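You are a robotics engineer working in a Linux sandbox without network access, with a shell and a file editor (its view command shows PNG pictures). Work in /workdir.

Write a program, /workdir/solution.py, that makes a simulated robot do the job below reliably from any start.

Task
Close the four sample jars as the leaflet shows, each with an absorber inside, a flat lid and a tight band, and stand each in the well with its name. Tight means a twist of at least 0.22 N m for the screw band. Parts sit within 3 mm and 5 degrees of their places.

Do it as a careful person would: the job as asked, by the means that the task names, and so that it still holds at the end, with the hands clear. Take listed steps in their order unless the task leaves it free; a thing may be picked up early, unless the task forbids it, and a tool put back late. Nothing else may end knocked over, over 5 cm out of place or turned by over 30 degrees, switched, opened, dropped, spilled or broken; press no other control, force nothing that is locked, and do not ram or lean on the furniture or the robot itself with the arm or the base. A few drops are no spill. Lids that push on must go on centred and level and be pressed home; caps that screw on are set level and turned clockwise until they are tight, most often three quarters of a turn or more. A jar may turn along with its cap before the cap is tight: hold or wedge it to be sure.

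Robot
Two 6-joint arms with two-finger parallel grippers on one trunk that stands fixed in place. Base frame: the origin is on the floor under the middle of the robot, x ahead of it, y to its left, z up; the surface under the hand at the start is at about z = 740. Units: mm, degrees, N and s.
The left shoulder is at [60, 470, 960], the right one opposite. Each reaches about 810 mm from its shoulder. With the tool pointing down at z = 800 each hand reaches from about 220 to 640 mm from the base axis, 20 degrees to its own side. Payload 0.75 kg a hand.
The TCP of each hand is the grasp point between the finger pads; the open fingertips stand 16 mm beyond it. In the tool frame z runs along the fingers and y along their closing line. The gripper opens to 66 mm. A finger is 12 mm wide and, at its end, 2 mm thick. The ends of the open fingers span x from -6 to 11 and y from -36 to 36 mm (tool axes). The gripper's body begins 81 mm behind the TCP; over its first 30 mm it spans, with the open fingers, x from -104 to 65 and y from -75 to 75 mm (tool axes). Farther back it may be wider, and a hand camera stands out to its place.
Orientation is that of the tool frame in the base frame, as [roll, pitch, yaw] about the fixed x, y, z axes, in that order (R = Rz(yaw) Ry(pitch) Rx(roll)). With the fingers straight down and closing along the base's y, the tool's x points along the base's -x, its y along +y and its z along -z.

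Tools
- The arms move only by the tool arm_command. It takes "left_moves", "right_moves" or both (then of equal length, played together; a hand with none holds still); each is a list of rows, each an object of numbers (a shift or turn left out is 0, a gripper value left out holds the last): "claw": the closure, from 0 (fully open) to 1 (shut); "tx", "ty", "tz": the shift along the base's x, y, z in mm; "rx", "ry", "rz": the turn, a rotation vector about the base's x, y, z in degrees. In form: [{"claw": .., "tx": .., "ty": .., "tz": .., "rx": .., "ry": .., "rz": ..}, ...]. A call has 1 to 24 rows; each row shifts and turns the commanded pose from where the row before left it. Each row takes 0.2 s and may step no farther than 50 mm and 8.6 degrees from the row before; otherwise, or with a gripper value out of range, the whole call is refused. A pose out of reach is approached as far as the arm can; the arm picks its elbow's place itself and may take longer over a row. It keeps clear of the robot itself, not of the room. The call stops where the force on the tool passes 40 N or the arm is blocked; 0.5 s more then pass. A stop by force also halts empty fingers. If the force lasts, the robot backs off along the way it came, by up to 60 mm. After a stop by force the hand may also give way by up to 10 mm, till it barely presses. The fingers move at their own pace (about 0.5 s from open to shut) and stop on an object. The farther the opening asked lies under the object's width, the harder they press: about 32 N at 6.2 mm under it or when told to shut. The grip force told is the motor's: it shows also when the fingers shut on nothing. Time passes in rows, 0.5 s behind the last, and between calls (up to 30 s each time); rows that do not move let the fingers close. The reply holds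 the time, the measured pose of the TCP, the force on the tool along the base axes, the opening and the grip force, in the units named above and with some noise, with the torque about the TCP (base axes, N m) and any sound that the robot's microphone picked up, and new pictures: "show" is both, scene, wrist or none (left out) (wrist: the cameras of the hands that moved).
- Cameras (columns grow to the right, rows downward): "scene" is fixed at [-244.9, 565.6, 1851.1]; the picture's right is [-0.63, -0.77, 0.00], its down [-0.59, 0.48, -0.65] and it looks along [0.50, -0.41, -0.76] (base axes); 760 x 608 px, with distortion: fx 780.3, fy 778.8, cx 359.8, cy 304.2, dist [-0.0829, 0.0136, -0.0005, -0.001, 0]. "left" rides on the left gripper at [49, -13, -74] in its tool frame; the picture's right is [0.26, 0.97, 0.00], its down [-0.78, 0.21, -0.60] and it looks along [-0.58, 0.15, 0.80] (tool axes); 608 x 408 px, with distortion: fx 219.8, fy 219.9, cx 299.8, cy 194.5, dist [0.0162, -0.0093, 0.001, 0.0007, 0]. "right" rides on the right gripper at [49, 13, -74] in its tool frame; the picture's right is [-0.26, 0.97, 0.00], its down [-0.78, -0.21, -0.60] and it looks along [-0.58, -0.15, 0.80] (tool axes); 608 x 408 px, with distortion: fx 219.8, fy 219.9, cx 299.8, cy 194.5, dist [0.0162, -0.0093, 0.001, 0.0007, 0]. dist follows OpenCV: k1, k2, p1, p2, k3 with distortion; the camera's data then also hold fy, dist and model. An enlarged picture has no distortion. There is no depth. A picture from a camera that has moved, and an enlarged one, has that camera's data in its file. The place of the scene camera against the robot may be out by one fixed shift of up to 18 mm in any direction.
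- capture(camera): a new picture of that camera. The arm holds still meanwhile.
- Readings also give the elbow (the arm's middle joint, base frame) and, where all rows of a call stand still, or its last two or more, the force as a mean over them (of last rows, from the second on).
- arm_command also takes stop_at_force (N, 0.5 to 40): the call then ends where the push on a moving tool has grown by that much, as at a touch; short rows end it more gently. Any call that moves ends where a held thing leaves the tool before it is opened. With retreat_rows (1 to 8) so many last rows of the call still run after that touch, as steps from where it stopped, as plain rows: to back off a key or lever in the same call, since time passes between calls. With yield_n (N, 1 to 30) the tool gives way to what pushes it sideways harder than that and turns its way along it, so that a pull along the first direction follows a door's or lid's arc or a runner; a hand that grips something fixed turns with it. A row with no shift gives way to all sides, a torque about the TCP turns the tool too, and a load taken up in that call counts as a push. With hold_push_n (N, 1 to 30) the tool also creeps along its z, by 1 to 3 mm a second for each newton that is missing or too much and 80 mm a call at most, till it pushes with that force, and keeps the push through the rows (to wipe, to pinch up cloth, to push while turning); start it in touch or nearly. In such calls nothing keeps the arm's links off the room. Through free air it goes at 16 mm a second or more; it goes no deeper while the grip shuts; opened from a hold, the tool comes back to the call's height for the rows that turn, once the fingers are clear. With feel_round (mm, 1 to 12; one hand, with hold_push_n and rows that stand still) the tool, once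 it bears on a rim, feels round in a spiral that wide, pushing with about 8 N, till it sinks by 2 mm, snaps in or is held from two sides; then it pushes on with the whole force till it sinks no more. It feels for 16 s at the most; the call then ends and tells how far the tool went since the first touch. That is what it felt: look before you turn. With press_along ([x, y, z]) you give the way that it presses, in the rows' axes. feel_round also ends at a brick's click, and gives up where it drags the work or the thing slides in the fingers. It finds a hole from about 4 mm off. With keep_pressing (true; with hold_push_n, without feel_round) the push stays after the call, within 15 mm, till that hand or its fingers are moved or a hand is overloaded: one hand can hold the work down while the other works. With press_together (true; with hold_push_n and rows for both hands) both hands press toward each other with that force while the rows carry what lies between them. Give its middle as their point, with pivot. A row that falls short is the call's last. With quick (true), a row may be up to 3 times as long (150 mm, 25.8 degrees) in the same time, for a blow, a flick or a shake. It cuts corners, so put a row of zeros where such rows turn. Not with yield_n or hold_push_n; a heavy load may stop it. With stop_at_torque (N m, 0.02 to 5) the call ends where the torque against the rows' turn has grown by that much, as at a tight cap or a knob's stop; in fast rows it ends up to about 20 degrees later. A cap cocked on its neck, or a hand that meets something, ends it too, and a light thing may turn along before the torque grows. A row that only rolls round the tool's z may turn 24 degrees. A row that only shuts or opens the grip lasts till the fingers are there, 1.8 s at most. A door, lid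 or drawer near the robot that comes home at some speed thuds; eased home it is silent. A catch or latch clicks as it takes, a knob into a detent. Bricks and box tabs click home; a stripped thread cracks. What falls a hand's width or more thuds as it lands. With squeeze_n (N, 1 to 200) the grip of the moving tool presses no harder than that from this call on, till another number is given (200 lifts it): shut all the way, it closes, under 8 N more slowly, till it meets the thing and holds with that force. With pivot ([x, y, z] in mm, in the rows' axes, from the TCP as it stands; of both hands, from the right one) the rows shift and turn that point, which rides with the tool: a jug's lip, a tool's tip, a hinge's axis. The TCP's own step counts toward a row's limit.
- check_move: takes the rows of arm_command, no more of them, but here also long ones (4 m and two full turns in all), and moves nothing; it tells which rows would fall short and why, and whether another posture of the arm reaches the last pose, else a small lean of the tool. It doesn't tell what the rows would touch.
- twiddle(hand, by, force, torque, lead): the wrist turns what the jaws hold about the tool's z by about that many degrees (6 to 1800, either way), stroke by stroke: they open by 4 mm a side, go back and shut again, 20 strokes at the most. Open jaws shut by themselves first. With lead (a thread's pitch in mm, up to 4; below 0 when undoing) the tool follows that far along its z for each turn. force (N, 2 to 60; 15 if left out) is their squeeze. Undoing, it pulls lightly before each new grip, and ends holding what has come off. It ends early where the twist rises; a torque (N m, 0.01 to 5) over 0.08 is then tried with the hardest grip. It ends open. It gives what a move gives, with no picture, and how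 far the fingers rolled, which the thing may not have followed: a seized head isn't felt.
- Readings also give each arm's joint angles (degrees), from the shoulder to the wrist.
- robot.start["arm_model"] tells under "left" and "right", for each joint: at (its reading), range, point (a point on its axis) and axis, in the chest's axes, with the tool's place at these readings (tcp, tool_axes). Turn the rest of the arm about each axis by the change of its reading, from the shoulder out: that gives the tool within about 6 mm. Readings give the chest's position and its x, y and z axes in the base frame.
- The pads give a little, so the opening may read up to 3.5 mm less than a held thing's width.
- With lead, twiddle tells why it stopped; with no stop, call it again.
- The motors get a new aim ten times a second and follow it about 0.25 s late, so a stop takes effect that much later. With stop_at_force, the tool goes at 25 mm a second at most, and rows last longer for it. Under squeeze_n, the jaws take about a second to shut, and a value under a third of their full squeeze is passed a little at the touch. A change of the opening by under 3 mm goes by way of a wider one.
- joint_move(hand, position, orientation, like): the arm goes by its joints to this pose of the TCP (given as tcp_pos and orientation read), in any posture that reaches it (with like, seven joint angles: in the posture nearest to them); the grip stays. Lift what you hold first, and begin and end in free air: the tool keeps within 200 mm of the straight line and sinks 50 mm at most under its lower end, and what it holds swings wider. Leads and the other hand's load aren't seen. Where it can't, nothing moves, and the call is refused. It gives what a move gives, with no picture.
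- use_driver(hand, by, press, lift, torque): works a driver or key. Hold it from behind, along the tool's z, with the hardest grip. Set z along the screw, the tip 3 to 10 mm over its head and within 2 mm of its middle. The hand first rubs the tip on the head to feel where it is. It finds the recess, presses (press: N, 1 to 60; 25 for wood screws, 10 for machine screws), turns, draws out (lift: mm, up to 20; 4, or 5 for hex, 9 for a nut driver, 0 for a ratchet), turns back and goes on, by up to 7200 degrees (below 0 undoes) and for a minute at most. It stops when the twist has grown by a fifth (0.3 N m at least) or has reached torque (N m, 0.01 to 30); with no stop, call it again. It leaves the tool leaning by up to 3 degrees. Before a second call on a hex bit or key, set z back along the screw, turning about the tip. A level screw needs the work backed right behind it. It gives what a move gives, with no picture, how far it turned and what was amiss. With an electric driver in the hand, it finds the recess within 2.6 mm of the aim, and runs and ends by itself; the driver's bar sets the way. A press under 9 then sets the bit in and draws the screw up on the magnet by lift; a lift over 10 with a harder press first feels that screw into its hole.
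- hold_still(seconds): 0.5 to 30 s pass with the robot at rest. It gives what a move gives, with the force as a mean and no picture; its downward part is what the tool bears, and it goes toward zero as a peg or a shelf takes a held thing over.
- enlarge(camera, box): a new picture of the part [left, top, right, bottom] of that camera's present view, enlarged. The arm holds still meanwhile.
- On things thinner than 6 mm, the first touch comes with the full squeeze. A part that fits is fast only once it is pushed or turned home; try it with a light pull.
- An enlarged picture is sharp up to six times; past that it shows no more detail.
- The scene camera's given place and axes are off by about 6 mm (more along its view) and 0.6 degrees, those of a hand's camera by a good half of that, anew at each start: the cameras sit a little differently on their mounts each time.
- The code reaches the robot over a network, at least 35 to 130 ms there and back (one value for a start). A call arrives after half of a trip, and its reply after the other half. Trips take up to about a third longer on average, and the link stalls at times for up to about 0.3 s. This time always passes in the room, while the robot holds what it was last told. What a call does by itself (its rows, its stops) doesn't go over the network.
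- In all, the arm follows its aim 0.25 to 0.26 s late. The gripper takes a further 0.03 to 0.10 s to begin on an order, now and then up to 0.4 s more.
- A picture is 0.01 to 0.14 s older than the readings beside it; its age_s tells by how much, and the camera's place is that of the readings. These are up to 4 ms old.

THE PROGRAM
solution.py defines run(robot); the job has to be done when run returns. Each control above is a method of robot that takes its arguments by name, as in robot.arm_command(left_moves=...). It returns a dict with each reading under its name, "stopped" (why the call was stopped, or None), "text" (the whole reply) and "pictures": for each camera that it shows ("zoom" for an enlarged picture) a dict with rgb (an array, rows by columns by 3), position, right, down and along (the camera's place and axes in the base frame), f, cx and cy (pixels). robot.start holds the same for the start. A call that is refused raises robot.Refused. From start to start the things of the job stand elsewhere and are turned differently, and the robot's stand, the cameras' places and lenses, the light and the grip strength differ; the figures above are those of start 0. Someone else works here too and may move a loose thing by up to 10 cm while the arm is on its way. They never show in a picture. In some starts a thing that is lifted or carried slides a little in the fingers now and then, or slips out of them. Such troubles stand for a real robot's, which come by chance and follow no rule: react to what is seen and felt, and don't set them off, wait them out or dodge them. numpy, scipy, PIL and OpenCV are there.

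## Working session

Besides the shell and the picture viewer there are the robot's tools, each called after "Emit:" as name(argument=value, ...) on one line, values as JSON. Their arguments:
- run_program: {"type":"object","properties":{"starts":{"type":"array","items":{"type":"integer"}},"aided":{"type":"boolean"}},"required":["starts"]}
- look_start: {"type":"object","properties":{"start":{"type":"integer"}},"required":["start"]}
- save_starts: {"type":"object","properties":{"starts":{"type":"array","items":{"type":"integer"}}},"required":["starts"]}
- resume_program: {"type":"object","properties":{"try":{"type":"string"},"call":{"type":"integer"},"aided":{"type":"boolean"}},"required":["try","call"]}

Start 0 reads:
t: 0.0
left_tcp_pos: [286.5, 47.3, 1088.5]
left_orientation: [179.4, -0.4, 179.9]
left_ft_force: [0.0, 0.8, 0.1]
left_ft_torque: [0.02, 0.05, 0.0]
left_width: 66.2
left_gripper_force: 0.1
left_joint angles: [61.8, 29.0, 0.0, 42.6, 0.1, 109.2, 61.7]
left_elbow: [153.7, 296.9, 1193.1]
right_tcp_pos: [469.9, -336.9, 1010.2]
right_orientation: [-179.7, -0.6, 180.0]
right_ft_force: [0.0, -0.4, -0.7]
right_ft_torque: [0.04, -0.01, 0.0]
right_width: 66.0
right_gripper_force: 0.1
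right_joint angles: [18.0, 14.8, 0.0, 80.0, 0.0, 85.9, 17.9]
right_elbow: [187.4, -430.1, 1234.9]
chest position: [0.0, -0.1, 960.1]
chest axes: [[1.0, 0.0, 0.0], [0.0, 1.0, 0.0], [0.0, 0.0, 1.0]]
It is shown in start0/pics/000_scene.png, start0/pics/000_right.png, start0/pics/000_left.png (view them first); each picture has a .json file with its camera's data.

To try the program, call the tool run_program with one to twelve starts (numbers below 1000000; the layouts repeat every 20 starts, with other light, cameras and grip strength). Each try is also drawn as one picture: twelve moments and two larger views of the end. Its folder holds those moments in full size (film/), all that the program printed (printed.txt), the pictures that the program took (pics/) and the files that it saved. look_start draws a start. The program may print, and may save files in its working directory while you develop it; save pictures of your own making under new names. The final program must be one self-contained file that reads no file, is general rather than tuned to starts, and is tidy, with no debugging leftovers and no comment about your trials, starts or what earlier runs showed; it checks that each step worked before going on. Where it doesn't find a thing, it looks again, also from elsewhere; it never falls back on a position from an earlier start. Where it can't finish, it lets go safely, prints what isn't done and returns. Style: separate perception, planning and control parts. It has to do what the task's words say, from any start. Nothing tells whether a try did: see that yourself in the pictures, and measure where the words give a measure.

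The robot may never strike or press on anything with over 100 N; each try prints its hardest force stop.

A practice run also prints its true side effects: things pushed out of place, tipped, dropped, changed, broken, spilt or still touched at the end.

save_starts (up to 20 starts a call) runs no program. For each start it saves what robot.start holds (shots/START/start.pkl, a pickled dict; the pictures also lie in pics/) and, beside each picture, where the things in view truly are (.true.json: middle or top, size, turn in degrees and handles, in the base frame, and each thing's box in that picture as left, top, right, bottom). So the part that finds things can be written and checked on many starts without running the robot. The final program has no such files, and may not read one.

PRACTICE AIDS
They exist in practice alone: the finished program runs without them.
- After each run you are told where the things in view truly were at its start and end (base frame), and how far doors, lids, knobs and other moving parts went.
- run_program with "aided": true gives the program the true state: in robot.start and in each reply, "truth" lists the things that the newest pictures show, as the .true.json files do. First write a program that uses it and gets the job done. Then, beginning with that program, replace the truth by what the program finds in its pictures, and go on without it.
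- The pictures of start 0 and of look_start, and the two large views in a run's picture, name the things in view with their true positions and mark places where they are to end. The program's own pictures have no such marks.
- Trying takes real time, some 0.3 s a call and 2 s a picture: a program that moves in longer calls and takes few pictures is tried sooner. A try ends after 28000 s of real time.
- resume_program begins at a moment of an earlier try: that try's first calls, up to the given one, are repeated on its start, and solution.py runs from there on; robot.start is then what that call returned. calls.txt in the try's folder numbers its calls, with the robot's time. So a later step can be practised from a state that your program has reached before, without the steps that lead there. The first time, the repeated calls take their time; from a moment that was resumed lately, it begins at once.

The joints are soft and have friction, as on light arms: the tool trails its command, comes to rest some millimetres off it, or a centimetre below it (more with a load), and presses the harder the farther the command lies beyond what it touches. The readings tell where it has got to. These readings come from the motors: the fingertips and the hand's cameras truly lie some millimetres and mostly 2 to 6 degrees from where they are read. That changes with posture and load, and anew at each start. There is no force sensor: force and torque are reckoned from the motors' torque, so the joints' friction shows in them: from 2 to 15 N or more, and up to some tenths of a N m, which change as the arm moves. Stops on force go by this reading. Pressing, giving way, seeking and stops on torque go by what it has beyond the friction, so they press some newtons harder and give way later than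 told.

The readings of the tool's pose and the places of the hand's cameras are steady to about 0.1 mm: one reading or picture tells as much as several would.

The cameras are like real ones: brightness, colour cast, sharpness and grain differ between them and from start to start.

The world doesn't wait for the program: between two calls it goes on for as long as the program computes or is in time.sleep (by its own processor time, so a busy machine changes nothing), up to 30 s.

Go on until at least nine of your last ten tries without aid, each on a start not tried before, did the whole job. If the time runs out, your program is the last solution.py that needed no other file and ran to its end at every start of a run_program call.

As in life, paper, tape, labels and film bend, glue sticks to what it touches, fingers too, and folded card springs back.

```bash
cd /workdir; ls -laR . | head -50; cat start0/pics/*.json; nproc; free -g
```

```text
.:
total 16
drwxr-xr-x  4 agent agent 4096 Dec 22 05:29 .
drwxr-xr-x 22 root  root  4096 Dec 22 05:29 ..
drwxr-xr-x  2 agent agent 4096 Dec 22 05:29 pics
drwxr-xr-x  3 agent agent 4096 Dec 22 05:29 start0

./pics:
total 8
drwxr-xr-x 2 agent agent 4096 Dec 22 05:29 .
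drwxr-xr-x 4 agent agent 4096 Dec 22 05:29 ..

./start0:
total 12
drwxr-xr-x 3 agent agent 4096 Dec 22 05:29 .
drwxr-xr-x 4 agent agent 4096 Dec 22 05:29 ..
drwxr-xr-x 2 agent agent 4096 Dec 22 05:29 pics

./start0/pics:
total 1188
drwxr-xr-x 2 agent agent   4096 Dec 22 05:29 .
drwxr-xr-x 3 agent agent   4096 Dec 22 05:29 ..
-rw-r--r-- 1 agent agent    268 Jan  1  1970 000_left.json
-rw-r--r-- 1 agent agent 335275 Jan  1  1970 000_left.png
-rw-r--r-- 1 agent agent    274 Jan  1  1970 000_right.json
-rw-r--r-- 1 agent agent 278727 Jan  1  1970 000_right.png
-rw-r--r-- 1 agent agent    274 Jan  1  1970 000_scene.json
-rw-r--r-- 1 agent agent 576246 Jan  1  1970 000_scene.png
{"position": [238.9, 33.1, 1162.6], "right": [-0.2557, 0.9667, 0.0121], "down": [0.7802, 0.199, 0.5931], "along": [0.571, 0.161, -0.805], "f": 219.8, "cx": 299.8, "cy": 194.5, "fy": 219.9, "dist": [0.0162, -0.0093, 0.001, 0.0007, 0], "model": "radial", "age_s": 0.027}{"position": [421.6, -324.1, 1084.6], "right": [0.255, 0.9669, -0.008], "down": [0.7823, -0.2014, 0.5894], "along": [0.5683, -0.1566, -0.8079], "f": 219.8, "cx": 299.8, "cy": 194.5, "fy": 219.9, "dist": [0.0162, -0.0093, 0.001, 0.0007, 0], "model": "radial", "age_s": 0.055}{"position": [-244.9, 565.6, 1851.1], "right": [-0.6327, -0.7744, 0.0], "down": [-0.5898, 0.4819, -0.648], "along": [0.5018, -0.41, -0.7616], "f": 780.3, "cx": 359.8, "cy": 304.2, "fy": 778.8, "dist": [-0.0829, 0.0136, -0.0005, -0.001, 0], "model": "radial", "age_s": 0.052}2
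               total        used        free      shared  buff/cache   available
Mem:               3           0           3           0           0           3
Swap:              0           0           0
```

View /workdir/start0/pics/000_scene.png

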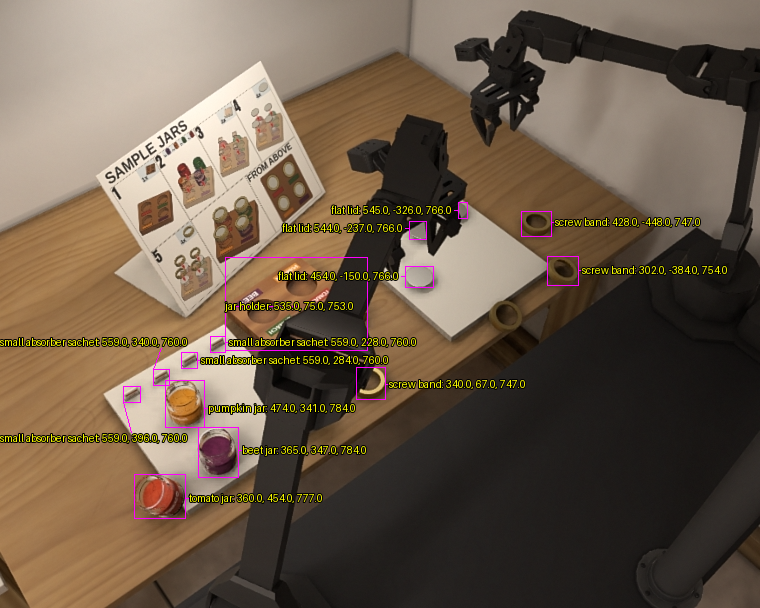

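View /workdir/start0/pics/000_right.png

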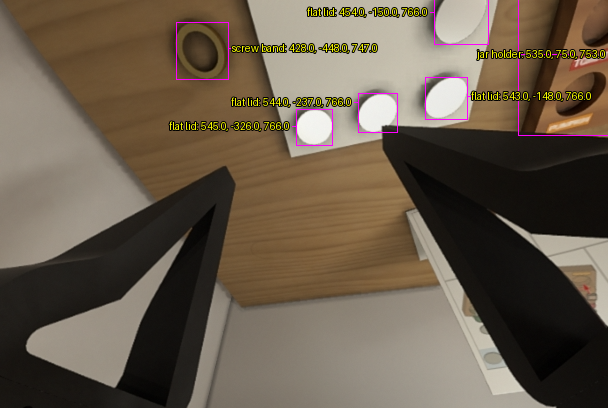

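View /workdir/start0/pics/000_left.png

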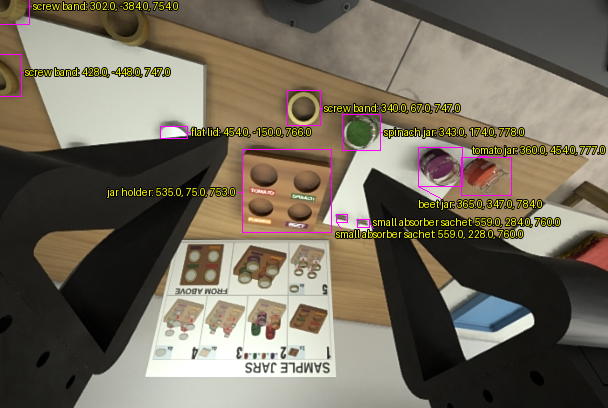

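Emit:
save_starts(starts=[0,1,2,3,4,5,6,7,8,9,10,11,12,13,14,15,16,17,18,19])

```text
shots/0: start.pkl, pics/000_scene.true.json, pics/000_right.true.json, pics/000_left.true.json
shots/1: start.pkl, pics/000_scene.true.json, pics/000_right.true.json, pics/000_left.true.json
shots/2: start.pkl, pics/000_scene.true.json, pics/000_right.true.json, pics/000_left.true.json
shots/3: start.pkl, pics/000_scene.true.json, pics/000_right.true.json, pics/000_left.true.json
shots/4: start.pkl, pics/000_scene.true.json, pics/000_right.true.json, pics/000_left.true.json
shots/5: start.pkl, pics/000_scene.true.json, pics/000_right.true.json, pics/000_left.true.json
shots/6: start.pkl, pics/000_scene.true.json, pics/000_right.true.json, pics/000_left.true.json
shots/7: start.pkl, pics/000_scene.true.json, pics/000_right.true.json, pics/000_left.true.json
shots/8: start.pkl, pics/000_scene.true.json, pics/000_right.true.json, pics/000_left.true.json
shots/9: start.pkl, pics/000_scene.true.json, pics/000_right.true.json, pics/000_left.true.json
shots/10: start.pkl, pics/000_scene.true.json, pics/000_right.true.json, pics/000_left.true.json
shots/11: start.pkl, pics/000_scene.true.json, pics/000_right.true.json, pics/000_left.true.json
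shots/12: start.pkl, pics/000_scene.true.json, pics/000_right.true.json, pics/000_left.true.json
shots/13: start.pkl, pics/000_scene.true.json, pics/000_right.true.json, pics/000_left.true.json
shots/14: start.pkl, pics/000_scene.true.json, pics/000_right.true.json, pics/000_left.true.json
shots/15: start.pkl, pics/000_scene.true.json, pics/000_right.true.json, pics/000_left.true.json
shots/16: start.pkl, pics/000_scene.true.json, pics/000_right.true.json, pics/000_left.true.json
shots/17: start.pkl, pics/000_scene.true.json, pics/000_right.true.json, pics/000_left.true.json
shots/18: start.pkl, pics/000_scene.true.json, pics/000_right.true.json, pics/000_left.true.json
shots/19: start.pkl, pics/000_scene.true.json, pics/000_right.true.json, pics/000_left.true.json
```

Emit:
look_start(start=1)

```text
t: 0.0
left_tcp_pos: [378.9, 638.9, 945.1]
left_orientation: [-179.1, -2.0, 180.0]
left_ft_force: [1.0, 0.2, -0.2]
left_ft_torque: [-0.07, 0.03, -0.03]
left_width: 66.0
left_gripper_force: 0.1
left_joint angles: [-27.8, 5.6, 0.0, 105.5, -0.2, 71.1, -27.8]
left_elbow: [138.7, 511.5, 1253.0]
right_tcp_pos: [432.1, -372.1, 989.5]
right_orientation: [-179.8, -0.5, -180.0]
right_ft_force: [0.0, 0.4, -0.8]
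right_ft_torque: [0.01, -0.01, 0.01]
right_width: 66.0
right_gripper_force: 0.1
right_joint angles: [14.8, 6.5, 0.0, 95.4, -0.1, 78.7, 14.8]
right_elbow: [148.8, -443.9, 1251.0]
chest position: [-0.0, -0.0, 960.0]
chest axes: [[1.0, 0.0, 0.0], [0.0, 1.0, 0.0], [0.0, 0.0, 1.0]]
pictures: runs/002_start1/pics/000_scene.png, runs/002_start1/pics/000_right.png, runs/002_start1/pics/000_left.png
```

```bash
cd /workdir; ls -R shots/0 runs; cat shots/0/pics/000_scene.true.json; echo; cat shots/0/pics/000_left.true.json; echo; python -c "
import pickle
d=pickle.load(open('shots/0/start.pkl','rb'))
for k,v in d.items():
    if k=='pictures':
        for c,p in v.items():
            print(c,{a:(b if a!='rgb' else b.shape) for a,b in p.items()})
    else: print(k,repr(v))
"; python --version; pip list 2>/dev/null
```

```text
runs:
002_start1

runs/002_start1:
pics

runs/002_start1/pics:
000_left.json
000_left.png
000_right.json
000_right.png
000_scene.json
000_scene.png

shots/0:
pics
start.pkl

shots/0/pics:
000_left.json
000_left.png
000_left.true.json
000_right.json
000_right.png
000_right.true.json
000_scene.json
000_scene.png
000_scene.true.json
{"time_s": 0.0, "things": [{"name": "jar holder", "centre": [535.0, 75.0, 753.0], "size": [180.0, 190.0, 26.0], "yaw": 96.0, "tilt": 0, "foot_top_z": [740.0, 766.0], "box": [225, 257, 367, 350]}, {"name": "tomato jar", "centre": [360.0, 454.0, 777.0], "size": [56.0, 56.0, 58.0], "yaw": 110.0, "tilt": 23, "foot_top_z": [736.0, 818.0], "box": [134, 474, 185, 518]}, {"name": "small absorber sachet", "centre": [559.0, 396.0, 760.0], "size": [26.0, 28.0, 6.0], "yaw": -90.0, "tilt": 90, "foot_top_z": [746.0, 774.0], "box": [123, 386, 140, 402]}, {"name": "flat lid", "centre": [454.0, -150.0, 766.0], "size": [52.0, 52.0, 5.0], "yaw": -89.0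, "tilt": 0, "foot_top_z": [764.0, 768.0], "box": [405, 266, 433, 287]}, {"name": "spinach jar", "centre": [343.0, 174.0, 778.0], "size": [56.0, 56.0, 58.0], "yaw": -78.0, "tilt": 31, "foot_top_z": [737.0, 820.0]}, {"name": "small absorber sachet", "centre": [559.0, 340.0, 760.0], "size": [26.0, 28.0, 6.0], "yaw": -90.0, "tilt": 90, "foot_top_z": [746.0, 774.0], "box": [153, 369, 169, 385]}, {"name": "flat lid", "centre": [543.0, -148.0, 766.0], "size": [52.0, 52.0, 5.0], "yaw": -89.0, "tilt": 0, "foot_top_z": [764.0, 768.0]}, {"name": "pumpkin jar", "centre": [474.0, 341.0, 784.0], "size": [56.0, 56.0, 58.0], "yaw": 26.0, "tilt": 0, "foot_top_z": [755.0, 813.0], "box": [165, 380, 204, 427]}, {"name": "small absorber sachet", "centre": [559.0, 284.0, 760.0], "size": [26.0, 28.0, 6.0], "yaw": -90.0, "tilt": 90, "foot_top_z": [746.0, 774.0], "box": [181, 352, 197, 368]}, {"name": "flat lid", "centre": [544.0, -237.0, 766.0], "size": [52.0, 52.0, 5.0], "yaw": -89.0, "tilt": 0, "foot_top_z": [764.0, 768.0], "box": [409, 221, 426, 239]}, {"name": "beet jar", "centre": [365.0, 347.0, 784.0], "size": [56.0, 56.0, 58.0], "yaw": 176.0, "tilt": 0, "foot_top_z": [755.0, 813.0], "box": [198, 427, 238, 477]}, {"name": "small absorber sachet", "centre": [559.0, 228.0, 760.0], "size": [26.0, 28.0, 6.0], "yaw": -90.0, "tilt": 90, "foot_top_z": [746.0, 774.0], "box": [210, 336, 225, 352]}, {"name": "flat lid", "centre": [545.0, -326.0, 766.0], "size": [52.0, 52.0, 5.0], "yaw": -89.0, "tilt": 0, "foot_top_z": [764.0, 768.0], "box": [458, 202, 467, 218]}, {"name": "screw band", "centre": [340.0, 67.0, 747.0], "size": [59.0, 59.0, 14.0], "yaw": -33.0, "tilt": 0, "foot_top_z": [740.0, 753.0], "box": [356, 367, 385, 399]}, {"name": "screw band", "centre": [428.0, -448.0, 747.0], "size": [59.0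, 59.0, 14.0], "yaw": 86.0, "tilt": 0, "foot_top_z": [740.0, 753.0], "box": [521, 211, 551, 236]}, {"name": "screw band", "centre": [302.0, -384.0, 754.0], "size": [59.0, 59.0, 14.0], "yaw": -71.0, "tilt": 16, "foot_top_z": [738.0, 770.0], "box": [547, 256, 578, 285]}]}
{"time_s": 0.0, "things": [{"name": "jar holder", "centre": [535.0, 75.0, 753.0], "size": [180.0, 190.0, 26.0], "yaw": 96.0, "tilt": 0, "foot_top_z": [740.0, 766.0], "box": [242, 149, 331, 232]}, {"name": "tomato jar", "centre": [360.0, 454.0, 777.0], "size": [56.0, 56.0, 58.0], "yaw": 110.0, "tilt": 23, "foot_top_z": [736.0, 818.0], "box": [461, 157, 511, 195]}, {"name": "small absorber sachet", "centre": [559.0, 396.0, 760.0], "size": [26.0, 28.0, 6.0], "yaw": -90.0, "tilt": 90, "foot_top_z": [746.0, 774.0]}, {"name": "flat lid", "centre": [454.0, -150.0, 766.0], "size": [52.0, 52.0, 5.0], "yaw": -89.0, "tilt": 0, "foot_top_z": [764.0, 768.0], "box": [160, 126, 187, 138]}, {"name": "spinach jar", "centre": [343.0, 174.0, 778.0], "size": [56.0, 56.0, 58.0], "yaw": -78.0, "tilt": 31, "foot_top_z": [737.0, 820.0], "box": [342, 114, 380, 150]}, {"name": "small absorber sachet", "centre": [559.0, 340.0, 760.0], "size": [26.0, 28.0, 6.0], "yaw": -90.0, "tilt": 90, "foot_top_z": [746.0, 774.0]}, {"name": "flat lid", "centre": [543.0, -148.0, 766.0], "size": [52.0, 52.0, 5.0], "yaw": -89.0, "tilt": 0, "foot_top_z": [764.0, 768.0]}, {"name": "pumpkin jar", "centre": [474.0, 341.0, 784.0], "size": [56.0, 56.0, 58.0], "yaw": 26.0, "tilt": 0, "foot_top_z": [755.0, 813.0]}, {"name": "small absorber sachet", "centre": [559.0, 284.0, 760.0], "size": [26.0, 28.0, 6.0], "yaw": -90.0, "tilt": 90, "foot_top_z": [746.0, 774.0], "box": [357, 219, 369, 227]}, {"name": "flat lid", "centre": [544.0, -237.0, 766.0], "size": [52.0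, 52.0, 5.0], "yaw": -89.0, "tilt": 0, "foot_top_z": [764.0, 768.0]}, {"name": "beet jar", "centre": [365.0, 347.0, 784.0], "size": [56.0, 56.0, 58.0], "yaw": 176.0, "tilt": 0, "foot_top_z": [755.0, 813.0], "box": [418, 147, 462, 186]}, {"name": "small absorber sachet", "centre": [559.0, 228.0, 760.0], "size": [26.0, 28.0, 6.0], "yaw": -90.0, "tilt": 90, "foot_top_z": [746.0, 774.0], "box": [336, 214, 347, 222]}, {"name": "flat lid", "centre": [545.0, -326.0, 766.0], "size": [52.0, 52.0, 5.0], "yaw": -89.0, "tilt": 0, "foot_top_z": [764.0, 768.0]}, {"name": "screw band", "centre": [340.0, 67.0, 747.0], "size": [59.0, 59.0, 14.0], "yaw": -33.0, "tilt": 0, "foot_top_z": [740.0, 753.0], "box": [287, 90, 320, 125]}, {"name": "screw band", "centre": [428.0, -448.0, 747.0], "size": [59.0, 59.0, 14.0], "yaw": 86.0, "tilt": 0, "foot_top_z": [740.0, 753.0], "box": [-23, 54, 21, 96]}, {"name": "screw band", "centre": [302.0, -384.0, 754.0], "size": [59.0, 59.0, 14.0], "yaw": -71.0, "tilt": 16, "foot_top_z": [738.0, 770.0], "box": [-18, -22, 29, 24]}]}
stopped None
text 't: 0.0\nleft_tcp_pos: [286.5, 47.3, 1088.5]\nleft_orientation: [179.4, -0.4, 179.9]\nleft_ft_force: [0.0, 0.8, 0.1]\nleft_ft_torque: [0.02, 0.05, 0.0]\nleft_width: 66.2\nleft_gripper_force: 0.1\nleft_joint angles: [61.8, 29.0, 0.0, 42.6, 0.1, 109.2, 61.7]\nleft_elbow: [153.7, 296.9, 1193.1]\nright_tcp_pos: [469.9, -336.9, 1010.2]\nright_orientation: [-179.7, -0.6, 180.0]\nright_ft_force: [0.0, -0.4, -0.7]\nright_ft_torque: [0.04, -0.01, 0.0]\nright_width: 66.0\nright_gripper_force: 0.1\nright_joint angles: [18.0, 14.8, 0.0, 80.0, 0.0, 85.9, 17.9]\nright_elbow: [187.4, -430.1, 1234.9]\nchest position: [0.0, -0.1, 960.1]\nchest axes: [[1.0, 0.0, 0.0], [0.0, 1.0, 0.0], [0.0, 0.0, 1.0]]'
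t 0.0
left_tcp_pos [286.5, 47.3, 1088.5]
left_orientation [179.4, -0.4, 179.9]
left_ft_force [0.0, 0.8, 0.1]
left_ft_torque [0.02, 0.05, 0.0]
left_width 66.2
left_gripper_force 0.1
left_joint angles [61.8, 29.0, 0.0, 42.6, 0.1, 109.2, 61.7]
left_elbow [153.7, 296.9, 1193.1]
right_tcp_pos [469.9, -336.9, 1010.2]
right_orientation [-179.7, -0.6, 180.0]
right_ft_force [0.0, -0.4, -0.7]
right_ft_torque [0.04, -0.01, 0.0]
right_width 66.0
right_gripper_force 0.1
right_joint angles [18.0, 14.8, 0.0, 80.0, 0.0, 85.9, 17.9]
right_elbow [187.4, -430.1, 1234.9]
chest position [0.0, -0.1, 960.1]
chest axes [[1.0, 0.0, 0.0], [0.0, 1.0, 0.0], [0.0, 0.0, 1.0]]
scene {'position': array([-244.9,  565.6, 1851.1]), 'right': array([-0.6327, -0.7744,  0.    ]), 'down': array([-0.5898,  0.4819, -0.648 ]), 'along': array([ 0.5018, -0.41  , -0.7616]), 'f': 780.3, 'cx': 359.8, 'cy': 304.2, 'fy': 778.8, 'dist': array([-0.0829,  0.0136, -0.0005, -0.001 ,  0.    ]), 'model': 'radial', 'age_s': 0.052, 'rgb': (608, 760, 3)}
right {'position': array([ 421.6, -324.1, 1084.6]), 'right': array([ 0.255 ,  0.9669, -0.008 ]), 'down': array([ 0.7823, -0.2014,  0.5894]), 'along': array([ 0.5683, -0.1566, -0.8079]), 'f': 219.8, 'cx': 299.8, 'cy': 194.5, 'fy': 219.9, 'dist': array([ 0.0162, -0.0093,  0.001 ,  0.0007,  0.    ]), 'model': 'radial', 'age_s': 0.055, 'rgb': (408, 608, 3)}
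left {'position': array([ 238.9,   33.1, 1162.6]), 'right': array([-0.2557,  0.9667,  0.0121]), 'down': array([0.7802, 0.199 , 0.5931]), 'along': array([ 0.571,  0.161, -0.805]), 'f': 219.8, 'cx': 299.8, 'cy': 194.5, 'fy': 219.9, 'dist': array([ 0.0162, -0.0093,  0.001 ,  0.0007,  0.    ]), 'model': 'radial', 'age_s': 0.027, 'rgb': (408, 608, 3)}
arm_model {'left': {'at': [61.8, 29.03, 0.0, 42.57, 0.08, 109.18, 61.72], 'range': [[-175.0, 175.0], [-104.0, 70.0], [0.0, 0.0], [2.0, 178.0], [-175.0, 175.0], [-105.0, 126.0], [-175.0, 175.0]], 'point': [[60.0, 470.0, -48.1], [60.0, 470.0, 0.0], [60.0, 470.0, 0.0], [153.4, 295.8, 233.4], [243.1, 128.6, 296.5], [287.9, 44.9, 328.1], [287.1, 46.1, 223.4]], 'axis': [[0.0, 0.0, -1.0], [0.8813, 0.4726, 0.0], [0.0, 0.0, 0.0], [0.8813, 0.4726, 0.0], [-0.4484, 0.8362, -0.3156], [0.8815, 0.4722, -0.0014], [0.0076, -0.0113, 0.9999]], 'slides': [False, False, False, False, False, False, False], 'tcp': [286.5, 47.2, 128.4], 'tool_axes': [[-1.0, 0.001, 0.0068], [0.0011, 0.9999, 0.0113], [-0.0068, 0.0113, -0.9999]]}, 'right': {'at': [18.0, 14.79, 0.0, 80.0, -0.05, 85.89, 17.94], 'range': [[-175.0, 175.0], [-104.0, 70.0], [0.0, 0.0], [2.0, 178.0], [-175.0, 175.0], [-105.0, 126.0], [-175.0, 175.0]], 'point': [[60.0, -470.0, -48.0], [60.0, -470.0, 0.0], [60.0, -470.0, 0.0], [187.6, -428.5, 274.9], [377.1, -366.9, 258.1], [471.9, -336.1, 249.8], [470.7, -336.6, 145.0]], 'axis': [[0.0, 0.0, 1.0], [-0.3091, 0.951, 0.0], [0.0, 0.0, 0.0], [-0.3091, 0.951, 0.0], [0.9477, 0.308, -0.0836], [-0.3092, 0.951, -0.0008], [-0.0111, -0.0044, -0.9999]], 'slides': [False, False, False, False, False, False, False], 'tcp': [469.8, -337.0, 50.1], 'tool_axes': [[-0.9999, -0.0004, 0.0103], [-0.0005, 1.0, -0.0044], [-0.0103, -0.0044, -0.9999]]}}
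Python 3.13.15
```

View /workdir/runs/002_start1/pics/000_scene.png

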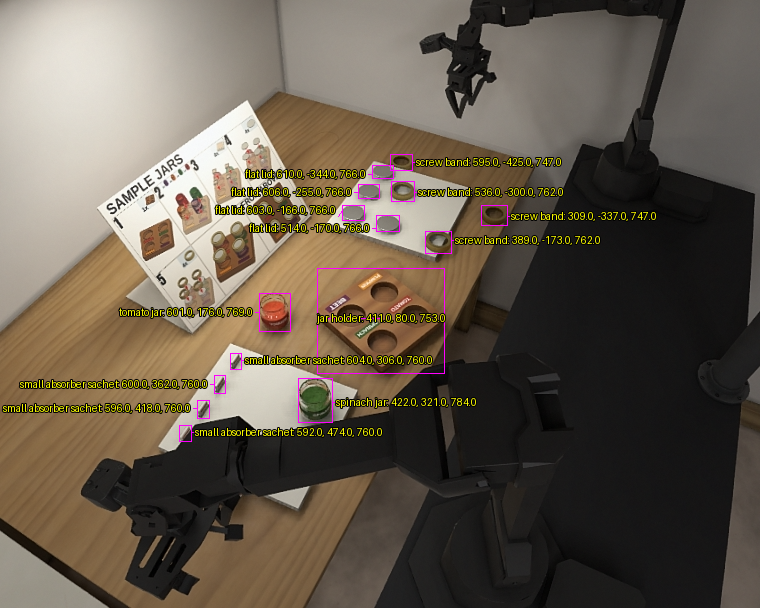

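```bash
cd /workdir; mkdir -p tmp; cat > tmp/mont.py <<'E'
import pickle, numpy as np
from PIL import Image
for g in range(5):
    W=Image.new('RGB',(760*2,608*2))
    for i in range(4):
        d=pickle.load(open(f'shots/{g*4+i}/start.pkl','rb'))
        W.paste(Image.fromarray(d['pictures']['scene']['rgb']),(760*(i%2),608*(i//2)))
    W.save(f'tmp/m{g}.png')
E
python tmp/mont.py
python - <<'E'
import json
for s in range(20):
    th={}
    for c in ['scene','left','right']:
        for t in json.load(open(f'/workdir/shots/{s}/pics/000_{c}.true.json'))['things']:
            th[(t['name'],tuple(t['centre']))]=t
    print('---',s, len(th))
    for k in sorted(th):
        t=th[k]; print('  ',t['name'],t['centre'],'yaw',t['yaw'],'tilt',t['tilt'], t['size'] if s<2 else '', {a:b for a,b in t.items() if a not in('name','centre','yaw','tilt','size','box','foot_top_z')} or '')
E
```

```text
--- 0 16
   beet jar [365.0, 347.0, 784.0] yaw 176.0 tilt 0 [56.0, 56.0, 58.0] 
   flat lid [454.0, -150.0, 766.0] yaw -89.0 tilt 0 [52.0, 52.0, 5.0] 
   flat lid [543.0, -148.0, 766.0] yaw -89.0 tilt 0 [52.0, 52.0, 5.0] 
   flat lid [544.0, -237.0, 766.0] yaw -89.0 tilt 0 [52.0, 52.0, 5.0] 
   flat lid [545.0, -326.0, 766.0] yaw -89.0 tilt 0 [52.0, 52.0, 5.0] 
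   jar holder [535.0, 75.0, 753.0] yaw 96.0 tilt 0 [180.0, 190.0, 26.0] 
   pumpkin jar [474.0, 341.0, 784.0] yaw 26.0 tilt 0 [56.0, 56.0, 58.0] 
   screw band [302.0, -384.0, 754.0] yaw -71.0 tilt 16 [59.0, 59.0, 14.0] 
   screw band [340.0, 67.0, 747.0] yaw -33.0 tilt 0 [59.0, 59.0, 14.0] 
   screw band [428.0, -448.0, 747.0] yaw 86.0 tilt 0 [59.0, 59.0, 14.0] 
   small absorber sachet [559.0, 228.0, 760.0] yaw -90.0 tilt 90 [26.0, 28.0, 6.0] 
   small absorber sachet [559.0, 284.0, 760.0] yaw -90.0 tilt 90 [26.0, 28.0, 6.0] 
   small absorber sachet [559.0, 340.0, 760.0] yaw -90.0 tilt 90 [26.0, 28.0, 6.0] 
   small absorber sachet [559.0, 396.0, 760.0] yaw -90.0 tilt 90 [26.0, 28.0, 6.0] 
   spinach jar [343.0, 174.0, 778.0] yaw -78.0 tilt 31 [56.0, 56.0, 58.0] 
   tomato jar [360.0, 454.0, 777.0] yaw 110.0 tilt 23 [56.0, 56.0, 58.0] 
--- 1 16
   beet jar [474.0, 520.0, 778.0] yaw 27.0 tilt 30 [56.0, 56.0, 58.0] 
   flat lid [514.0, -170.0, 766.0] yaw -88.0 tilt 0 [52.0, 52.0, 5.0] 
   flat lid [603.0, -166.0, 766.0] yaw -88.0 tilt 0 [52.0, 52.0, 5.0] 
   flat lid [606.0, -255.0, 766.0] yaw -88.0 tilt 0 [52.0, 52.0, 5.0] 
   flat lid [610.0, -344.0, 766.0] yaw -88.0 tilt 0 [52.0, 52.0, 5.0] 
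   jar holder [411.0, 80.0, 753.0] yaw 70.0 tilt 0 [180.0, 190.0, 26.0] 
   screw band [309.0, -337.0, 747.0] yaw 83.0 tilt 0 [59.0, 59.0, 14.0] 
   screw band [389.0, -173.0, 762.0] yaw -165.0 tilt 0 [59.0, 59.0, 14.0] 
   screw band [536.0, -300.0, 762.0] yaw 95.0 tilt 0 [59.0, 59.0, 14.0] 
   screw band [595.0, -425.0, 747.0] yaw 131.0 tilt 0 [59.0, 59.0, 14.0] 
   small absorber sachet [592.0, 474.0, 760.0] yaw -86.0 tilt 90 [26.0, 28.0, 6.0] 
   small absorber sachet [596.0, 418.0, 760.0] yaw -86.0 tilt 90 [26.0, 28.0, 6.0] 
   small absorber sachet [600.0, 362.0, 760.0] yaw -86.0 tilt 90 [26.0, 28.0, 6.0] 
   small absorber sachet [604.0, 306.0, 760.0] yaw -86.0 tilt 90 [26.0, 28.0, 6.0] 
   spinach jar [422.0, 321.0, 784.0] yaw -116.0 tilt 0 [56.0, 56.0, 58.0] 
   tomato jar [601.0, 176.0, 769.0] yaw 54.0 tilt 0 [56.0, 56.0, 58.0] 
--- 2 16
   beet jar [316.0, 362.0, 769.0] yaw -5.0 tilt 0  
   flat lid [492.0, -154.0, 766.0] yaw -88.0 tilt 0  
   flat lid [583.0, -240.0, 766.0] yaw -88.0 tilt 0  
   flat lid [586.0, -329.0, 766.0] yaw -88.0 tilt 0  
   jar holder [473.0, 66.0, 753.0] yaw 91.0 tilt 0  
   lid board [494.0, -243.0, 752.0] yaw -88.0 tilt 0  
   pumpkin jar [666.0, 388.0, 769.0] yaw 124.0 tilt 0  
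   screw band [308.0, -263.0, 747.0] yaw 6.0 tilt 0  
   screw band [395.0, -115.0, 762.0] yaw -108.0 tilt 0  
   screw band [454.0, -378.0, 762.0] yaw -94.0 tilt 0  
   screw band [502.0, -252.0, 762.0] yaw -101.0 tilt 0  
   small absorber sachet [586.0, 271.0, 760.0] yaw -90.0 tilt 90  
   small absorber sachet [586.0, 383.0, 760.0] yaw -90.0 tilt 90  
   small absorber sachet [586.0, 439.0, 760.0] yaw -90.0 tilt 90  
   spinach jar [524.0, 375.0, 784.0] yaw -136.0 tilt 0  
   tomato jar [461.0, 210.0, 776.0] yaw -142.0 tilt 21  
--- 3 16
   beet jar [614.0, 529.0, 769.0] yaw 12.0 tilt 0  
   flat lid [492.0, -163.0, 766.0] yaw -99.0 tilt 0  
   flat lid [552.0, -353.0, 766.0] yaw -99.0 tilt 0  
   flat lid [566.0, -265.0, 766.0] yaw -99.0 tilt 0  
   flat lid [580.0, -177.0, 766.0] yaw -99.0 tilt 0  
   jar holder [554.0, 82.0, 753.0] yaw -13.0 tilt 0  
   pumpkin jar [568.0, 250.0, 784.0] yaw -116.0 tilt 0  
   screw band [321.0, -348.0, 756.0] yaw 85.0 tilt 20  
   screw band [366.0, -44.0, 747.0] yaw 100.0 tilt 0  
   screw band [379.0, -155.0, 762.0] yaw -49.0 tilt 0  
   small absorber sachet [620.0, 426.0, 760.0] yaw -88.0 tilt 90  
   small absorber sachet [622.0, 370.0, 760.0] yaw -88.0 tilt 90  
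   small absorber sachet [623.0, 314.0, 760.0] yaw -88.0 tilt 90  
   small absorber sachet [625.0, 258.0, 760.0] yaw -88.0 tilt 90  
   spinach jar [371.0, 282.0, 778.0] yaw -109.0 tilt 31  
   tomato jar [341.0, 83.0, 769.0] yaw 166.0 tilt 0  
--- 4 16
   beet jar [345.0, 254.0, 778.0] yaw -21.0 tilt 31  
   flat lid [434.0, -117.0, 766.0] yaw -83.0 tilt 0  
   flat lid [523.0, -107.0, 766.0] yaw -83.0 tilt 0  
   flat lid [533.0, -195.0, 766.0] yaw -83.0 tilt 0  
   flat lid [544.0, -283.0, 766.0] yaw -83.0 tilt 0  
   jar holder [548.0, 75.0, 753.0] yaw -86.0 tilt 0  
   pumpkin jar [453.0, 218.0, 776.0] yaw -90.0 tilt 20  
   screw band [384.0, 59.0, 747.0] yaw -109.0 tilt 0  
   screw band [442.0, -286.0, 762.0] yaw 157.0 tilt 0  
   screw band [666.0, -288.0, 747.0] yaw 157.0 tilt 0  
   small absorber sachet [572.0, 252.0, 760.0] yaw -104.0 tilt 90  
   small absorber sachet [585.0, 307.0, 760.0] yaw -104.0 tilt 90  
   small absorber sachet [599.0, 361.0, 760.0] yaw -104.0 tilt 90  
   small absorber sachet [613.0, 415.0, 760.0] yaw -104.0 tilt 90  
   spinach jar [491.0, 511.0, 776.0] yaw 76.0 tilt 20  
   tomato jar [452.0, 342.0, 784.0] yaw -174.0 tilt 0  
--- 5 16
   beet jar [365.0, 442.0, 784.0] yaw 47.0 tilt 0  
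   flat lid [486.0, -136.0, 766.0] yaw -90.0 tilt 0  
   flat lid [575.0, -314.0, 766.0] yaw -90.0 tilt 0  
   flat lid [575.0, -225.0, 766.0] yaw -90.0 tilt 0  
   flat lid [575.0, -136.0, 766.0] yaw -90.0 tilt 0  
   jar holder [536.0, 60.0, 753.0] yaw -82.0 tilt 0  
   pumpkin jar [655.0, 409.0, 769.0] yaw -81.0 tilt 0  
   screw band [309.0, -214.0, 747.0] yaw -8.0 tilt 0  
   screw band [342.0, -16.0, 747.0] yaw 148.0 tilt 0  
   screw band [394.0, -409.0, 747.0] yaw -101.0 tilt 0  
   screw band [399.0, -114.0, 762.0] yaw 42.0 tilt 0  
   small absorber sachet [561.0, 276.0, 760.0] yaw -100.0 tilt 90  
   small absorber sachet [571.0, 331.0, 760.0] yaw -100.0 tilt 90  
   small absorber sachet [581.0, 386.0, 760.0] yaw -100.0 tilt 90  
   spinach jar [399.0, 238.0, 769.0] yaw 176.0 tilt 0  
   tomato jar [324.0, 123.0, 769.0] yaw 172.0 tilt 0  
--- 6 16
   beet jar [353.0, 336.0, 784.0] yaw 89.0 tilt 0  
   flat lid [470.0, -132.0, 766.0] yaw -90.0 tilt 0  
   flat lid [559.0, -310.0, 766.0] yaw -90.0 tilt 0  
   flat lid [559.0, -221.0, 766.0] yaw -90.0 tilt 0  
   flat lid [559.0, -132.0, 766.0] yaw -90.0 tilt 0  
   jar holder [491.0, 45.0, 753.0] yaw -8.0 tilt 0  
   pumpkin jar [486.0, 487.0, 784.0] yaw 17.0 tilt 0  
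   screw band [398.0, -392.0, 747.0] yaw 164.0 tilt 0  
   screw band [476.0, -243.0, 762.0] yaw -104.0 tilt 0  
   screw band [574.0, -407.0, 747.0] yaw -150.0 tilt 0  
   small absorber sachet [556.0, 475.0, 760.0] yaw -77.0 tilt 90  
   small absorber sachet [569.0, 421.0, 760.0] yaw -77.0 tilt 90  
   small absorber sachet [582.0, 366.0, 760.0] yaw -77.0 tilt 90  
   small absorber sachet [595.0, 312.0, 760.0] yaw -77.0 tilt 90  
   spinach jar [476.0, 226.0, 777.0] yaw 23.0 tilt 27  
   tomato jar [337.0, 231.0, 769.0] yaw 115.0 tilt 0  
--- 7 16
   beet jar [585.0, 534.0, 769.0] yaw 146.0 tilt 0  
   flat lid [520.0, -147.0, 766.0] yaw -112.0 tilt 0  
   flat lid [537.0, -345.0, 766.0] yaw -112.0 tilt 0  
   flat lid [570.0, -262.0, 766.0] yaw -112.0 tilt 0  
   flat lid [603.0, -179.0, 766.0] yaw -112.0 tilt 0  
   jar holder [483.0, 78.0, 753.0] yaw -171.0 tilt 0  
   pumpkin jar [351.0, 299.0, 784.0] yaw -57.0 tilt 0  
   screw band [319.0, 59.0, 747.0] yaw -129.0 tilt 0  
   screw band [323.0, -351.0, 747.0] yaw -165.0 tilt 0  
   screw band [436.0, -325.0, 762.0] yaw 7.0 tilt 0  
   small absorber sachet [557.0, 249.0, 760.0] yaw -92.0 tilt 90  
   small absorber sachet [559.0, 305.0, 760.0] yaw -92.0 tilt 90  
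   small absorber sachet [561.0, 361.0, 760.0] yaw -92.0 tilt 90  
   small absorber sachet [563.0, 416.0, 760.0] yaw -92.0 tilt 90  
   spinach jar [304.0, 452.0, 776.0] yaw 113.0 tilt 22  
   tomato jar [442.0, 497.0, 769.0] yaw 153.0 tilt 0  
--- 8 16
   beet jar [462.0, 220.0, 769.0] yaw -163.0 tilt 0  
   flat lid [448.0, -154.0, 766.0] yaw -83.0 tilt 0  
   flat lid [536.0, -143.0, 766.0] yaw -83.0 tilt 0  
   flat lid [547.0, -231.0, 766.0] yaw -83.0 tilt 0  
   flat lid [559.0, -319.0, 766.0] yaw -83.0 tilt 0  
   jar holder [543.0, 57.0, 753.0] yaw -93.0 tilt 0  
   pumpkin jar [535.0, 477.0, 784.0] yaw 126.0 tilt 0  
   screw band [319.0, -20.0, 747.0] yaw -179.0 tilt 0  
   screw band [339.0, -380.0, 757.0] yaw -165.0 tilt 21  
   screw band [663.0, -266.0, 747.0] yaw -75.0 tilt 0  
   small absorber sachet [602.0, 278.0, 760.0] yaw -94.0 tilt 90  
   small absorber sachet [607.0, 334.0, 760.0] yaw -94.0 tilt 90  
   small absorber sachet [611.0, 390.0, 760.0] yaw -94.0 tilt 90  
   small absorber sachet [615.0, 446.0, 760.0] yaw -94.0 tilt 90  
   spinach jar [350.0, 438.0, 769.0] yaw 48.0 tilt 0  
   tomato jar [339.0, 82.0, 769.0] yaw 70.0 tilt 0  
--- 9 16
   beet jar [370.0, 301.0, 784.0] yaw -35.0 tilt 0  
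   flat lid [462.0, -172.0, 766.0] yaw -85.0 tilt 0  
   flat lid [551.0, -164.0, 766.0] yaw -85.0 tilt 0  
   flat lid [559.0, -252.0, 766.0] yaw -85.0 tilt 0  
   flat lid [567.0, -341.0, 766.0] yaw -85.0 tilt 0  
   jar holder [553.0, 84.0, 753.0] yaw 0.0 tilt 0  
   pumpkin jar [616.0, 505.0, 777.0] yaw -178.0 tilt 26  
   screw band [309.0, -271.0, 755.0] yaw -150.0 tilt 16  
   screw band [431.0, -308.0, 762.0] yaw 58.0 tilt 0  
   screw band [686.0, -239.0, 747.0] yaw 156.0 tilt 0  
   small absorber sachet [557.0, 303.0, 760.0] yaw -91.0 tilt 90  
   small absorber sachet [558.0, 359.0, 760.0] yaw -91.0 tilt 90  
   small absorber sachet [559.0, 415.0, 760.0] yaw -91.0 tilt 90  
   small absorber sachet [560.0, 471.0, 760.0] yaw -91.0 tilt 90  
   spinach jar [472.0, 351.0, 784.0] yaw -66.0 tilt 0  
   tomato jar [377.0, 4.0, 769.0] yaw -53.0 tilt 0  
--- 10 16
   beet jar [348.0, 445.0, 784.0] yaw 174.0 tilt 0  
   flat lid [506.0, -134.0, 766.0] yaw -90.0 tilt 0  
   flat lid [595.0, -133.0, 766.0] yaw -90.0 tilt 0  
   flat lid [596.0, -222.0, 766.0] yaw -90.0 tilt 0  
   flat lid [597.0, -311.0, 766.0] yaw -90.0 tilt 0  
   jar holder [546.0, 75.0, 753.0] yaw -7.0 tilt 0  
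   pumpkin jar [324.0, 166.0, 769.0] yaw -115.0 tilt 0  
   screw band [311.0, -105.0, 747.0] yaw 96.0 tilt 0  
   screw band [345.0, -11.0, 747.0] yaw 4.0 tilt 0  
   screw band [362.0, -300.0, 758.0] yaw -79.0 tilt 23  
   small absorber sachet [557.0, 280.0, 760.0] yaw -96.0 tilt 90  
   small absorber sachet [563.0, 336.0, 760.0] yaw -96.0 tilt 90  
   small absorber sachet [569.0, 391.0, 760.0] yaw -96.0 tilt 90  
   small absorber sachet [575.0, 447.0, 760.0] yaw -96.0 tilt 90  
   spinach jar [659.0, 442.0, 769.0] yaw 5.0 tilt 0  
   tomato jar [486.0, 297.0, 784.0] yaw 95.0 tilt 0  
--- 11 16
   beet jar [599.0, 481.0, 769.0] yaw -133.0 tilt 0  
   flat lid [495.0, -189.0, 766.0] yaw -96.0 tilt 0  
   flat lid [566.0, -375.0, 766.0] yaw -96.0 tilt 0  
   flat lid [575.0, -287.0, 766.0] yaw -96.0 tilt 0  
   flat lid [584.0, -198.0, 766.0] yaw -96.0 tilt 0  
   jar holder [422.0, 33.0, 753.0] yaw 111.0 tilt 0  
   pumpkin jar [403.0, 259.0, 784.0] yaw 73.0 tilt 0  
   screw band [314.0, -281.0, 747.0] yaw 20.0 tilt 0  
   screw band [368.0, -142.0, 757.0] yaw 100.0 tilt 22  
   screw band [424.0, -276.0, 762.0] yaw 108.0 tilt 0  
   small absorber sachet [593.0, 242.0, 760.0] yaw -94.0 tilt 90  
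   small absorber sachet [597.0, 298.0, 760.0] yaw -94.0 tilt 90  
   small absorber sachet [601.0, 354.0, 760.0] yaw -94.0 tilt 90  
   small absorber sachet [605.0, 410.0, 760.0] yaw -94.0 tilt 90  
   spinach jar [442.0, 356.0, 784.0] yaw -43.0 tilt 0  
   tomato jar [661.0, 365.0, 777.0] yaw 79.0 tilt 22  
--- 12 16
   beet jar [285.0, 213.0, 784.0] yaw 41.0 tilt 0  
   flat lid [401.0, -173.0, 766.0] yaw -86.0 tilt 0  
   flat lid [490.0, -166.0, 766.0] yaw -86.0 tilt 0  
   flat lid [497.0, -255.0, 766.0] yaw -86.0 tilt 0  
   flat lid [504.0, -343.0, 766.0] yaw -86.0 tilt 0  
   jar holder [420.0, 35.0, 753.0] yaw 93.0 tilt 0  
   pumpkin jar [240.0, 58.0, 769.0] yaw -78.0 tilt 0  
   screw band [291.0, -303.0, 762.0] yaw 116.0 tilt 0  
   screw band [409.0, -243.0, 762.0] yaw -89.0 tilt 0  
   screw band [428.0, -373.0, 762.0] yaw 23.0 tilt 0  
   small absorber sachet [474.0, 423.0, 760.0] yaw -80.0 tilt 90  
   small absorber sachet [483.0, 368.0, 760.0] yaw -80.0 tilt 90  
   small absorber sachet [493.0, 313.0, 760.0] yaw -80.0 tilt 90  
   small absorber sachet [502.0, 258.0, 760.0] yaw -80.0 tilt 90  
   spinach jar [303.0, 320.0, 784.0] yaw -133.0 tilt 0  
   tomato jar [399.0, 178.0, 776.0] yaw -22.0 tilt 21  
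--- 13 16
   beet jar [308.0, 196.0, 776.0] yaw 124.0 tilt 22  
   flat lid [490.0, -188.0, 766.0] yaw -88.0 tilt 0  
   flat lid [579.0, -184.0, 766.0] yaw -88.0 tilt 0  
   flat lid [582.0, -273.0, 766.0] yaw -88.0 tilt 0  
   flat lid [585.0, -362.0, 766.0] yaw -88.0 tilt 0  
   jar holder [548.0, 32.0, 753.0] yaw -83.0 tilt 0  
   pumpkin jar [417.0, 321.0, 784.0] yaw -53.0 tilt 0  
   screw band [348.0, -364.0, 757.0] yaw -141.0 tilt 22  
   screw band [354.0, -47.0, 747.0] yaw -21.0 tilt 0  
   screw band [393.0, -149.0, 762.0] yaw -153.0 tilt 0  
   screw band [442.0, -287.0, 762.0] yaw 3.0 tilt 0  
   small absorber sachet [560.0, 298.0, 760.0] yaw -93.0 tilt 90  
   small absorber sachet [562.0, 354.0, 760.0] yaw -93.0 tilt 90  
   small absorber sachet [565.0, 410.0, 760.0] yaw -93.0 tilt 90  
   spinach jar [466.0, 449.0, 784.0] yaw -63.0 tilt 0  
   tomato jar [669.0, 313.0, 769.0] yaw 149.0 tilt 0  
--- 14 16
   beet jar [409.0, 424.0, 784.0] yaw 40.0 tilt 0  
   flat lid [449.0, -164.0, 766.0] yaw -74.0 tilt 0  
   flat lid [535.0, -139.0, 766.0] yaw -74.0 tilt 0  
   flat lid [559.0, -225.0, 766.0] yaw -74.0 tilt 0  
   flat lid [583.0, -310.0, 766.0] yaw -74.0 tilt 0  
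   jar holder [497.0, 82.0, 753.0] yaw -97.0 tilt 0  
   pumpkin jar [341.0, 119.0, 769.0] yaw 88.0 tilt 0  
   screw band [329.0, -18.0, 747.0] yaw 133.0 tilt 0  
   screw band [337.0, -289.0, 759.0] yaw -23.0 tilt 27  
   screw band [353.0, -388.0, 756.0] yaw 32.0 tilt 19  
   small absorber sachet [604.0, 429.0, 760.0] yaw -88.0 tilt 90  
   small absorber sachet [607.0, 373.0, 760.0] yaw -88.0 tilt 90  
   small absorber sachet [609.0, 317.0, 760.0] yaw -88.0 tilt 90  
   small absorber sachet [611.0, 261.0, 760.0] yaw -88.0 tilt 90  
   spinach jar [501.0, 431.0, 784.0] yaw 8.0 tilt 0  
   tomato jar [505.0, 357.0, 784.0] yaw 2.0 tilt 0  
--- 15 16
   beet jar [641.0, 472.0, 769.0] yaw -137.0 tilt 0  
   flat lid [498.0, -103.0, 766.0] yaw -91.0 tilt 0  
   flat lid [585.0, -281.0, 766.0] yaw -91.0 tilt 0  
   flat lid [586.0, -192.0, 766.0] yaw -91.0 tilt 0  
   flat lid [587.0, -103.0, 766.0] yaw -91.0 tilt 0  
   jar holder [531.0, 119.0, 753.0] yaw 170.0 tilt 0  
   pumpkin jar [532.0, 343.0, 784.0] yaw 28.0 tilt 0  
   screw band [386.0, -100.0, 762.0] yaw 49.0 tilt 0  
   screw band [489.0, -223.0, 762.0] yaw 172.0 tilt 0  
   screw band [666.0, -266.0, 747.0] yaw -104.0 tilt 0  
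   small absorber sachet [565.0, 501.0, 760.0] yaw -75.0 tilt 90  
   small absorber sachet [580.0, 447.0, 760.0] yaw -75.0 tilt 90  
   small absorber sachet [594.0, 393.0, 760.0] yaw -75.0 tilt 90  
   small absorber sachet [609.0, 338.0, 760.0] yaw -75.0 tilt 90  
   spinach jar [360.0, 278.0, 777.0] yaw -49.0 tilt 26  
   tomato jar [328.0, 130.0, 769.0] yaw 142.0 tilt 0  
--- 16 16
   beet jar [308.0, 423.0, 769.0] yaw -168.0 tilt 0  
   flat lid [443.0, -166.0, 766.0] yaw -75.0 tilt 0  
   flat lid [529.0, -143.0, 766.0] yaw -75.0 tilt 0  
   flat lid [553.0, -228.0, 766.0] yaw -75.0 tilt 0  
   flat lid [577.0, -314.0, 766.0] yaw -75.0 tilt 0  
   jar holder [507.0, 38.0, 753.0] yaw -91.0 tilt 0  
   pumpkin jar [669.0, 380.0, 769.0] yaw -60.0 tilt 0  
   screw band [317.0, -114.0, 747.0] yaw -40.0 tilt 0  
   screw band [320.0, -365.0, 747.0] yaw 38.0 tilt 0  
   screw band [347.0, -258.0, 762.0] yaw -86.0 tilt 0  
   small absorber sachet [586.0, 271.0, 760.0] yaw -90.0 tilt 90  
   small absorber sachet [586.0, 327.0, 760.0] yaw -90.0 tilt 90  
   small absorber sachet [586.0, 383.0, 760.0] yaw -90.0 tilt 90  
   small absorber sachet [586.0, 439.0, 760.0] yaw -90.0 tilt 90  
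   spinach jar [511.0, 497.0, 777.0] yaw -140.0 tilt 24  
   tomato jar [431.0, 208.0, 776.0] yaw 158.0 tilt 20  
--- 17 16
   beet jar [323.0, 129.0, 769.0] yaw 12.0 tilt 0  
   flat lid [450.0, -136.0, 766.0] yaw -85.0 tilt 0  
   flat lid [539.0, -128.0, 766.0] yaw -85.0 tilt 0  
   flat lid [547.0, -216.0, 766.0] yaw -85.0 tilt 0  
   flat lid [555.0, -305.0, 766.0] yaw -85.0 tilt 0  
   jar holder [509.0, 33.0, 753.0] yaw -87.0 tilt 0  
   pumpkin jar [468.0, 447.0, 784.0] yaw 91.0 tilt 0  
   screw band [323.0, 27.0, 747.0] yaw 26.0 tilt 0  
   screw band [329.0, -275.0, 762.0] yaw -156.0 tilt 0  
   screw band [339.0, -94.0, 760.0] yaw -51.0 tilt 28  
   small absorber sachet [621.0, 400.0, 760.0] yaw -90.0 tilt 90  
   small absorber sachet [621.0, 456.0, 760.0] yaw -90.0 tilt 90  
   small absorber sachet [622.0, 288.0, 760.0] yaw -90.0 tilt 90  
   small absorber sachet [622.0, 344.0, 760.0] yaw -90.0 tilt 90  
   spinach jar [678.0, 423.0, 777.0] yaw -81.0 tilt 24  
   tomato jar [542.0, 318.0, 784.0] yaw 126.0 tilt 0  
--- 18 16
   beet jar [395.0, 361.0, 784.0] yaw -52.0 tilt 0  
   flat lid [432.0, -203.0, 766.0] yaw -100.0 tilt 0  
   flat lid [488.0, -394.0, 766.0] yaw -100.0 tilt 0  
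   flat lid [504.0, -306.0, 766.0] yaw -100.0 tilt 0  
   flat lid [519.0, -218.0, 766.0] yaw -100.0 tilt 0  
   jar holder [496.0, 18.0, 753.0] yaw 8.0 tilt 0  
   pumpkin jar [334.0, -10.0, 769.0] yaw -99.0 tilt 0  
   screw band [289.0, -382.0, 762.0] yaw 171.0 tilt 0  
   screw band [299.0, -268.0, 762.0] yaw 153.0 tilt 0  
   screw band [345.0, -157.0, 762.0] yaw 34.0 tilt 0  
   small absorber sachet [493.0, 421.0, 760.0] yaw -77.0 tilt 90  
   small absorber sachet [506.0, 367.0, 760.0] yaw -77.0 tilt 90  
   small absorber sachet [518.0, 312.0, 760.0] yaw -77.0 tilt 90  
   small absorber sachet [530.0, 258.0, 760.0] yaw -77.0 tilt 90  
   spinach jar [314.0, 148.0, 777.0] yaw -130.0 tilt 22  
   tomato jar [485.0, 498.0, 769.0] yaw 47.0 tilt 0  
--- 19 16
   beet jar [324.0, 146.0, 769.0] yaw 81.0 tilt 0  
   flat lid [451.0, -103.0, 766.0] yaw -93.0 tilt 0  
   flat lid [532.0, -285.0, 766.0] yaw -93.0 tilt 0  
   flat lid [536.0, -196.0, 766.0] yaw -93.0 tilt 0  
   flat lid [540.0, -107.0, 766.0] yaw -93.0 tilt 0  
   jar holder [479.0, 77.0, 753.0] yaw 178.0 tilt 0  
   pumpkin jar [467.0, 518.0, 769.0] yaw 179.0 tilt 0  
   screw band [344.0, -310.0, 762.0] yaw 49.0 tilt 0  
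   screw band [352.0, -154.0, 762.0] yaw -20.0 tilt 0  
   screw band [443.0, -285.0, 762.0] yaw -117.0 tilt 0  
   small absorber sachet [568.0, 436.0, 760.0] yaw -87.0 tilt 90  
   small absorber sachet [571.0, 380.0, 760.0] yaw -87.0 tilt 90  
   small absorber sachet [574.0, 324.0, 760.0] yaw -87.0 tilt 90  
   small absorber sachet [577.0, 268.0, 760.0] yaw -87.0 tilt 90  
   spinach jar [480.0, 341.0, 784.0] yaw 176.0 tilt 0  
   tomato jar [685.0, 425.0, 769.0] yaw 113.0 tilt 0  
```

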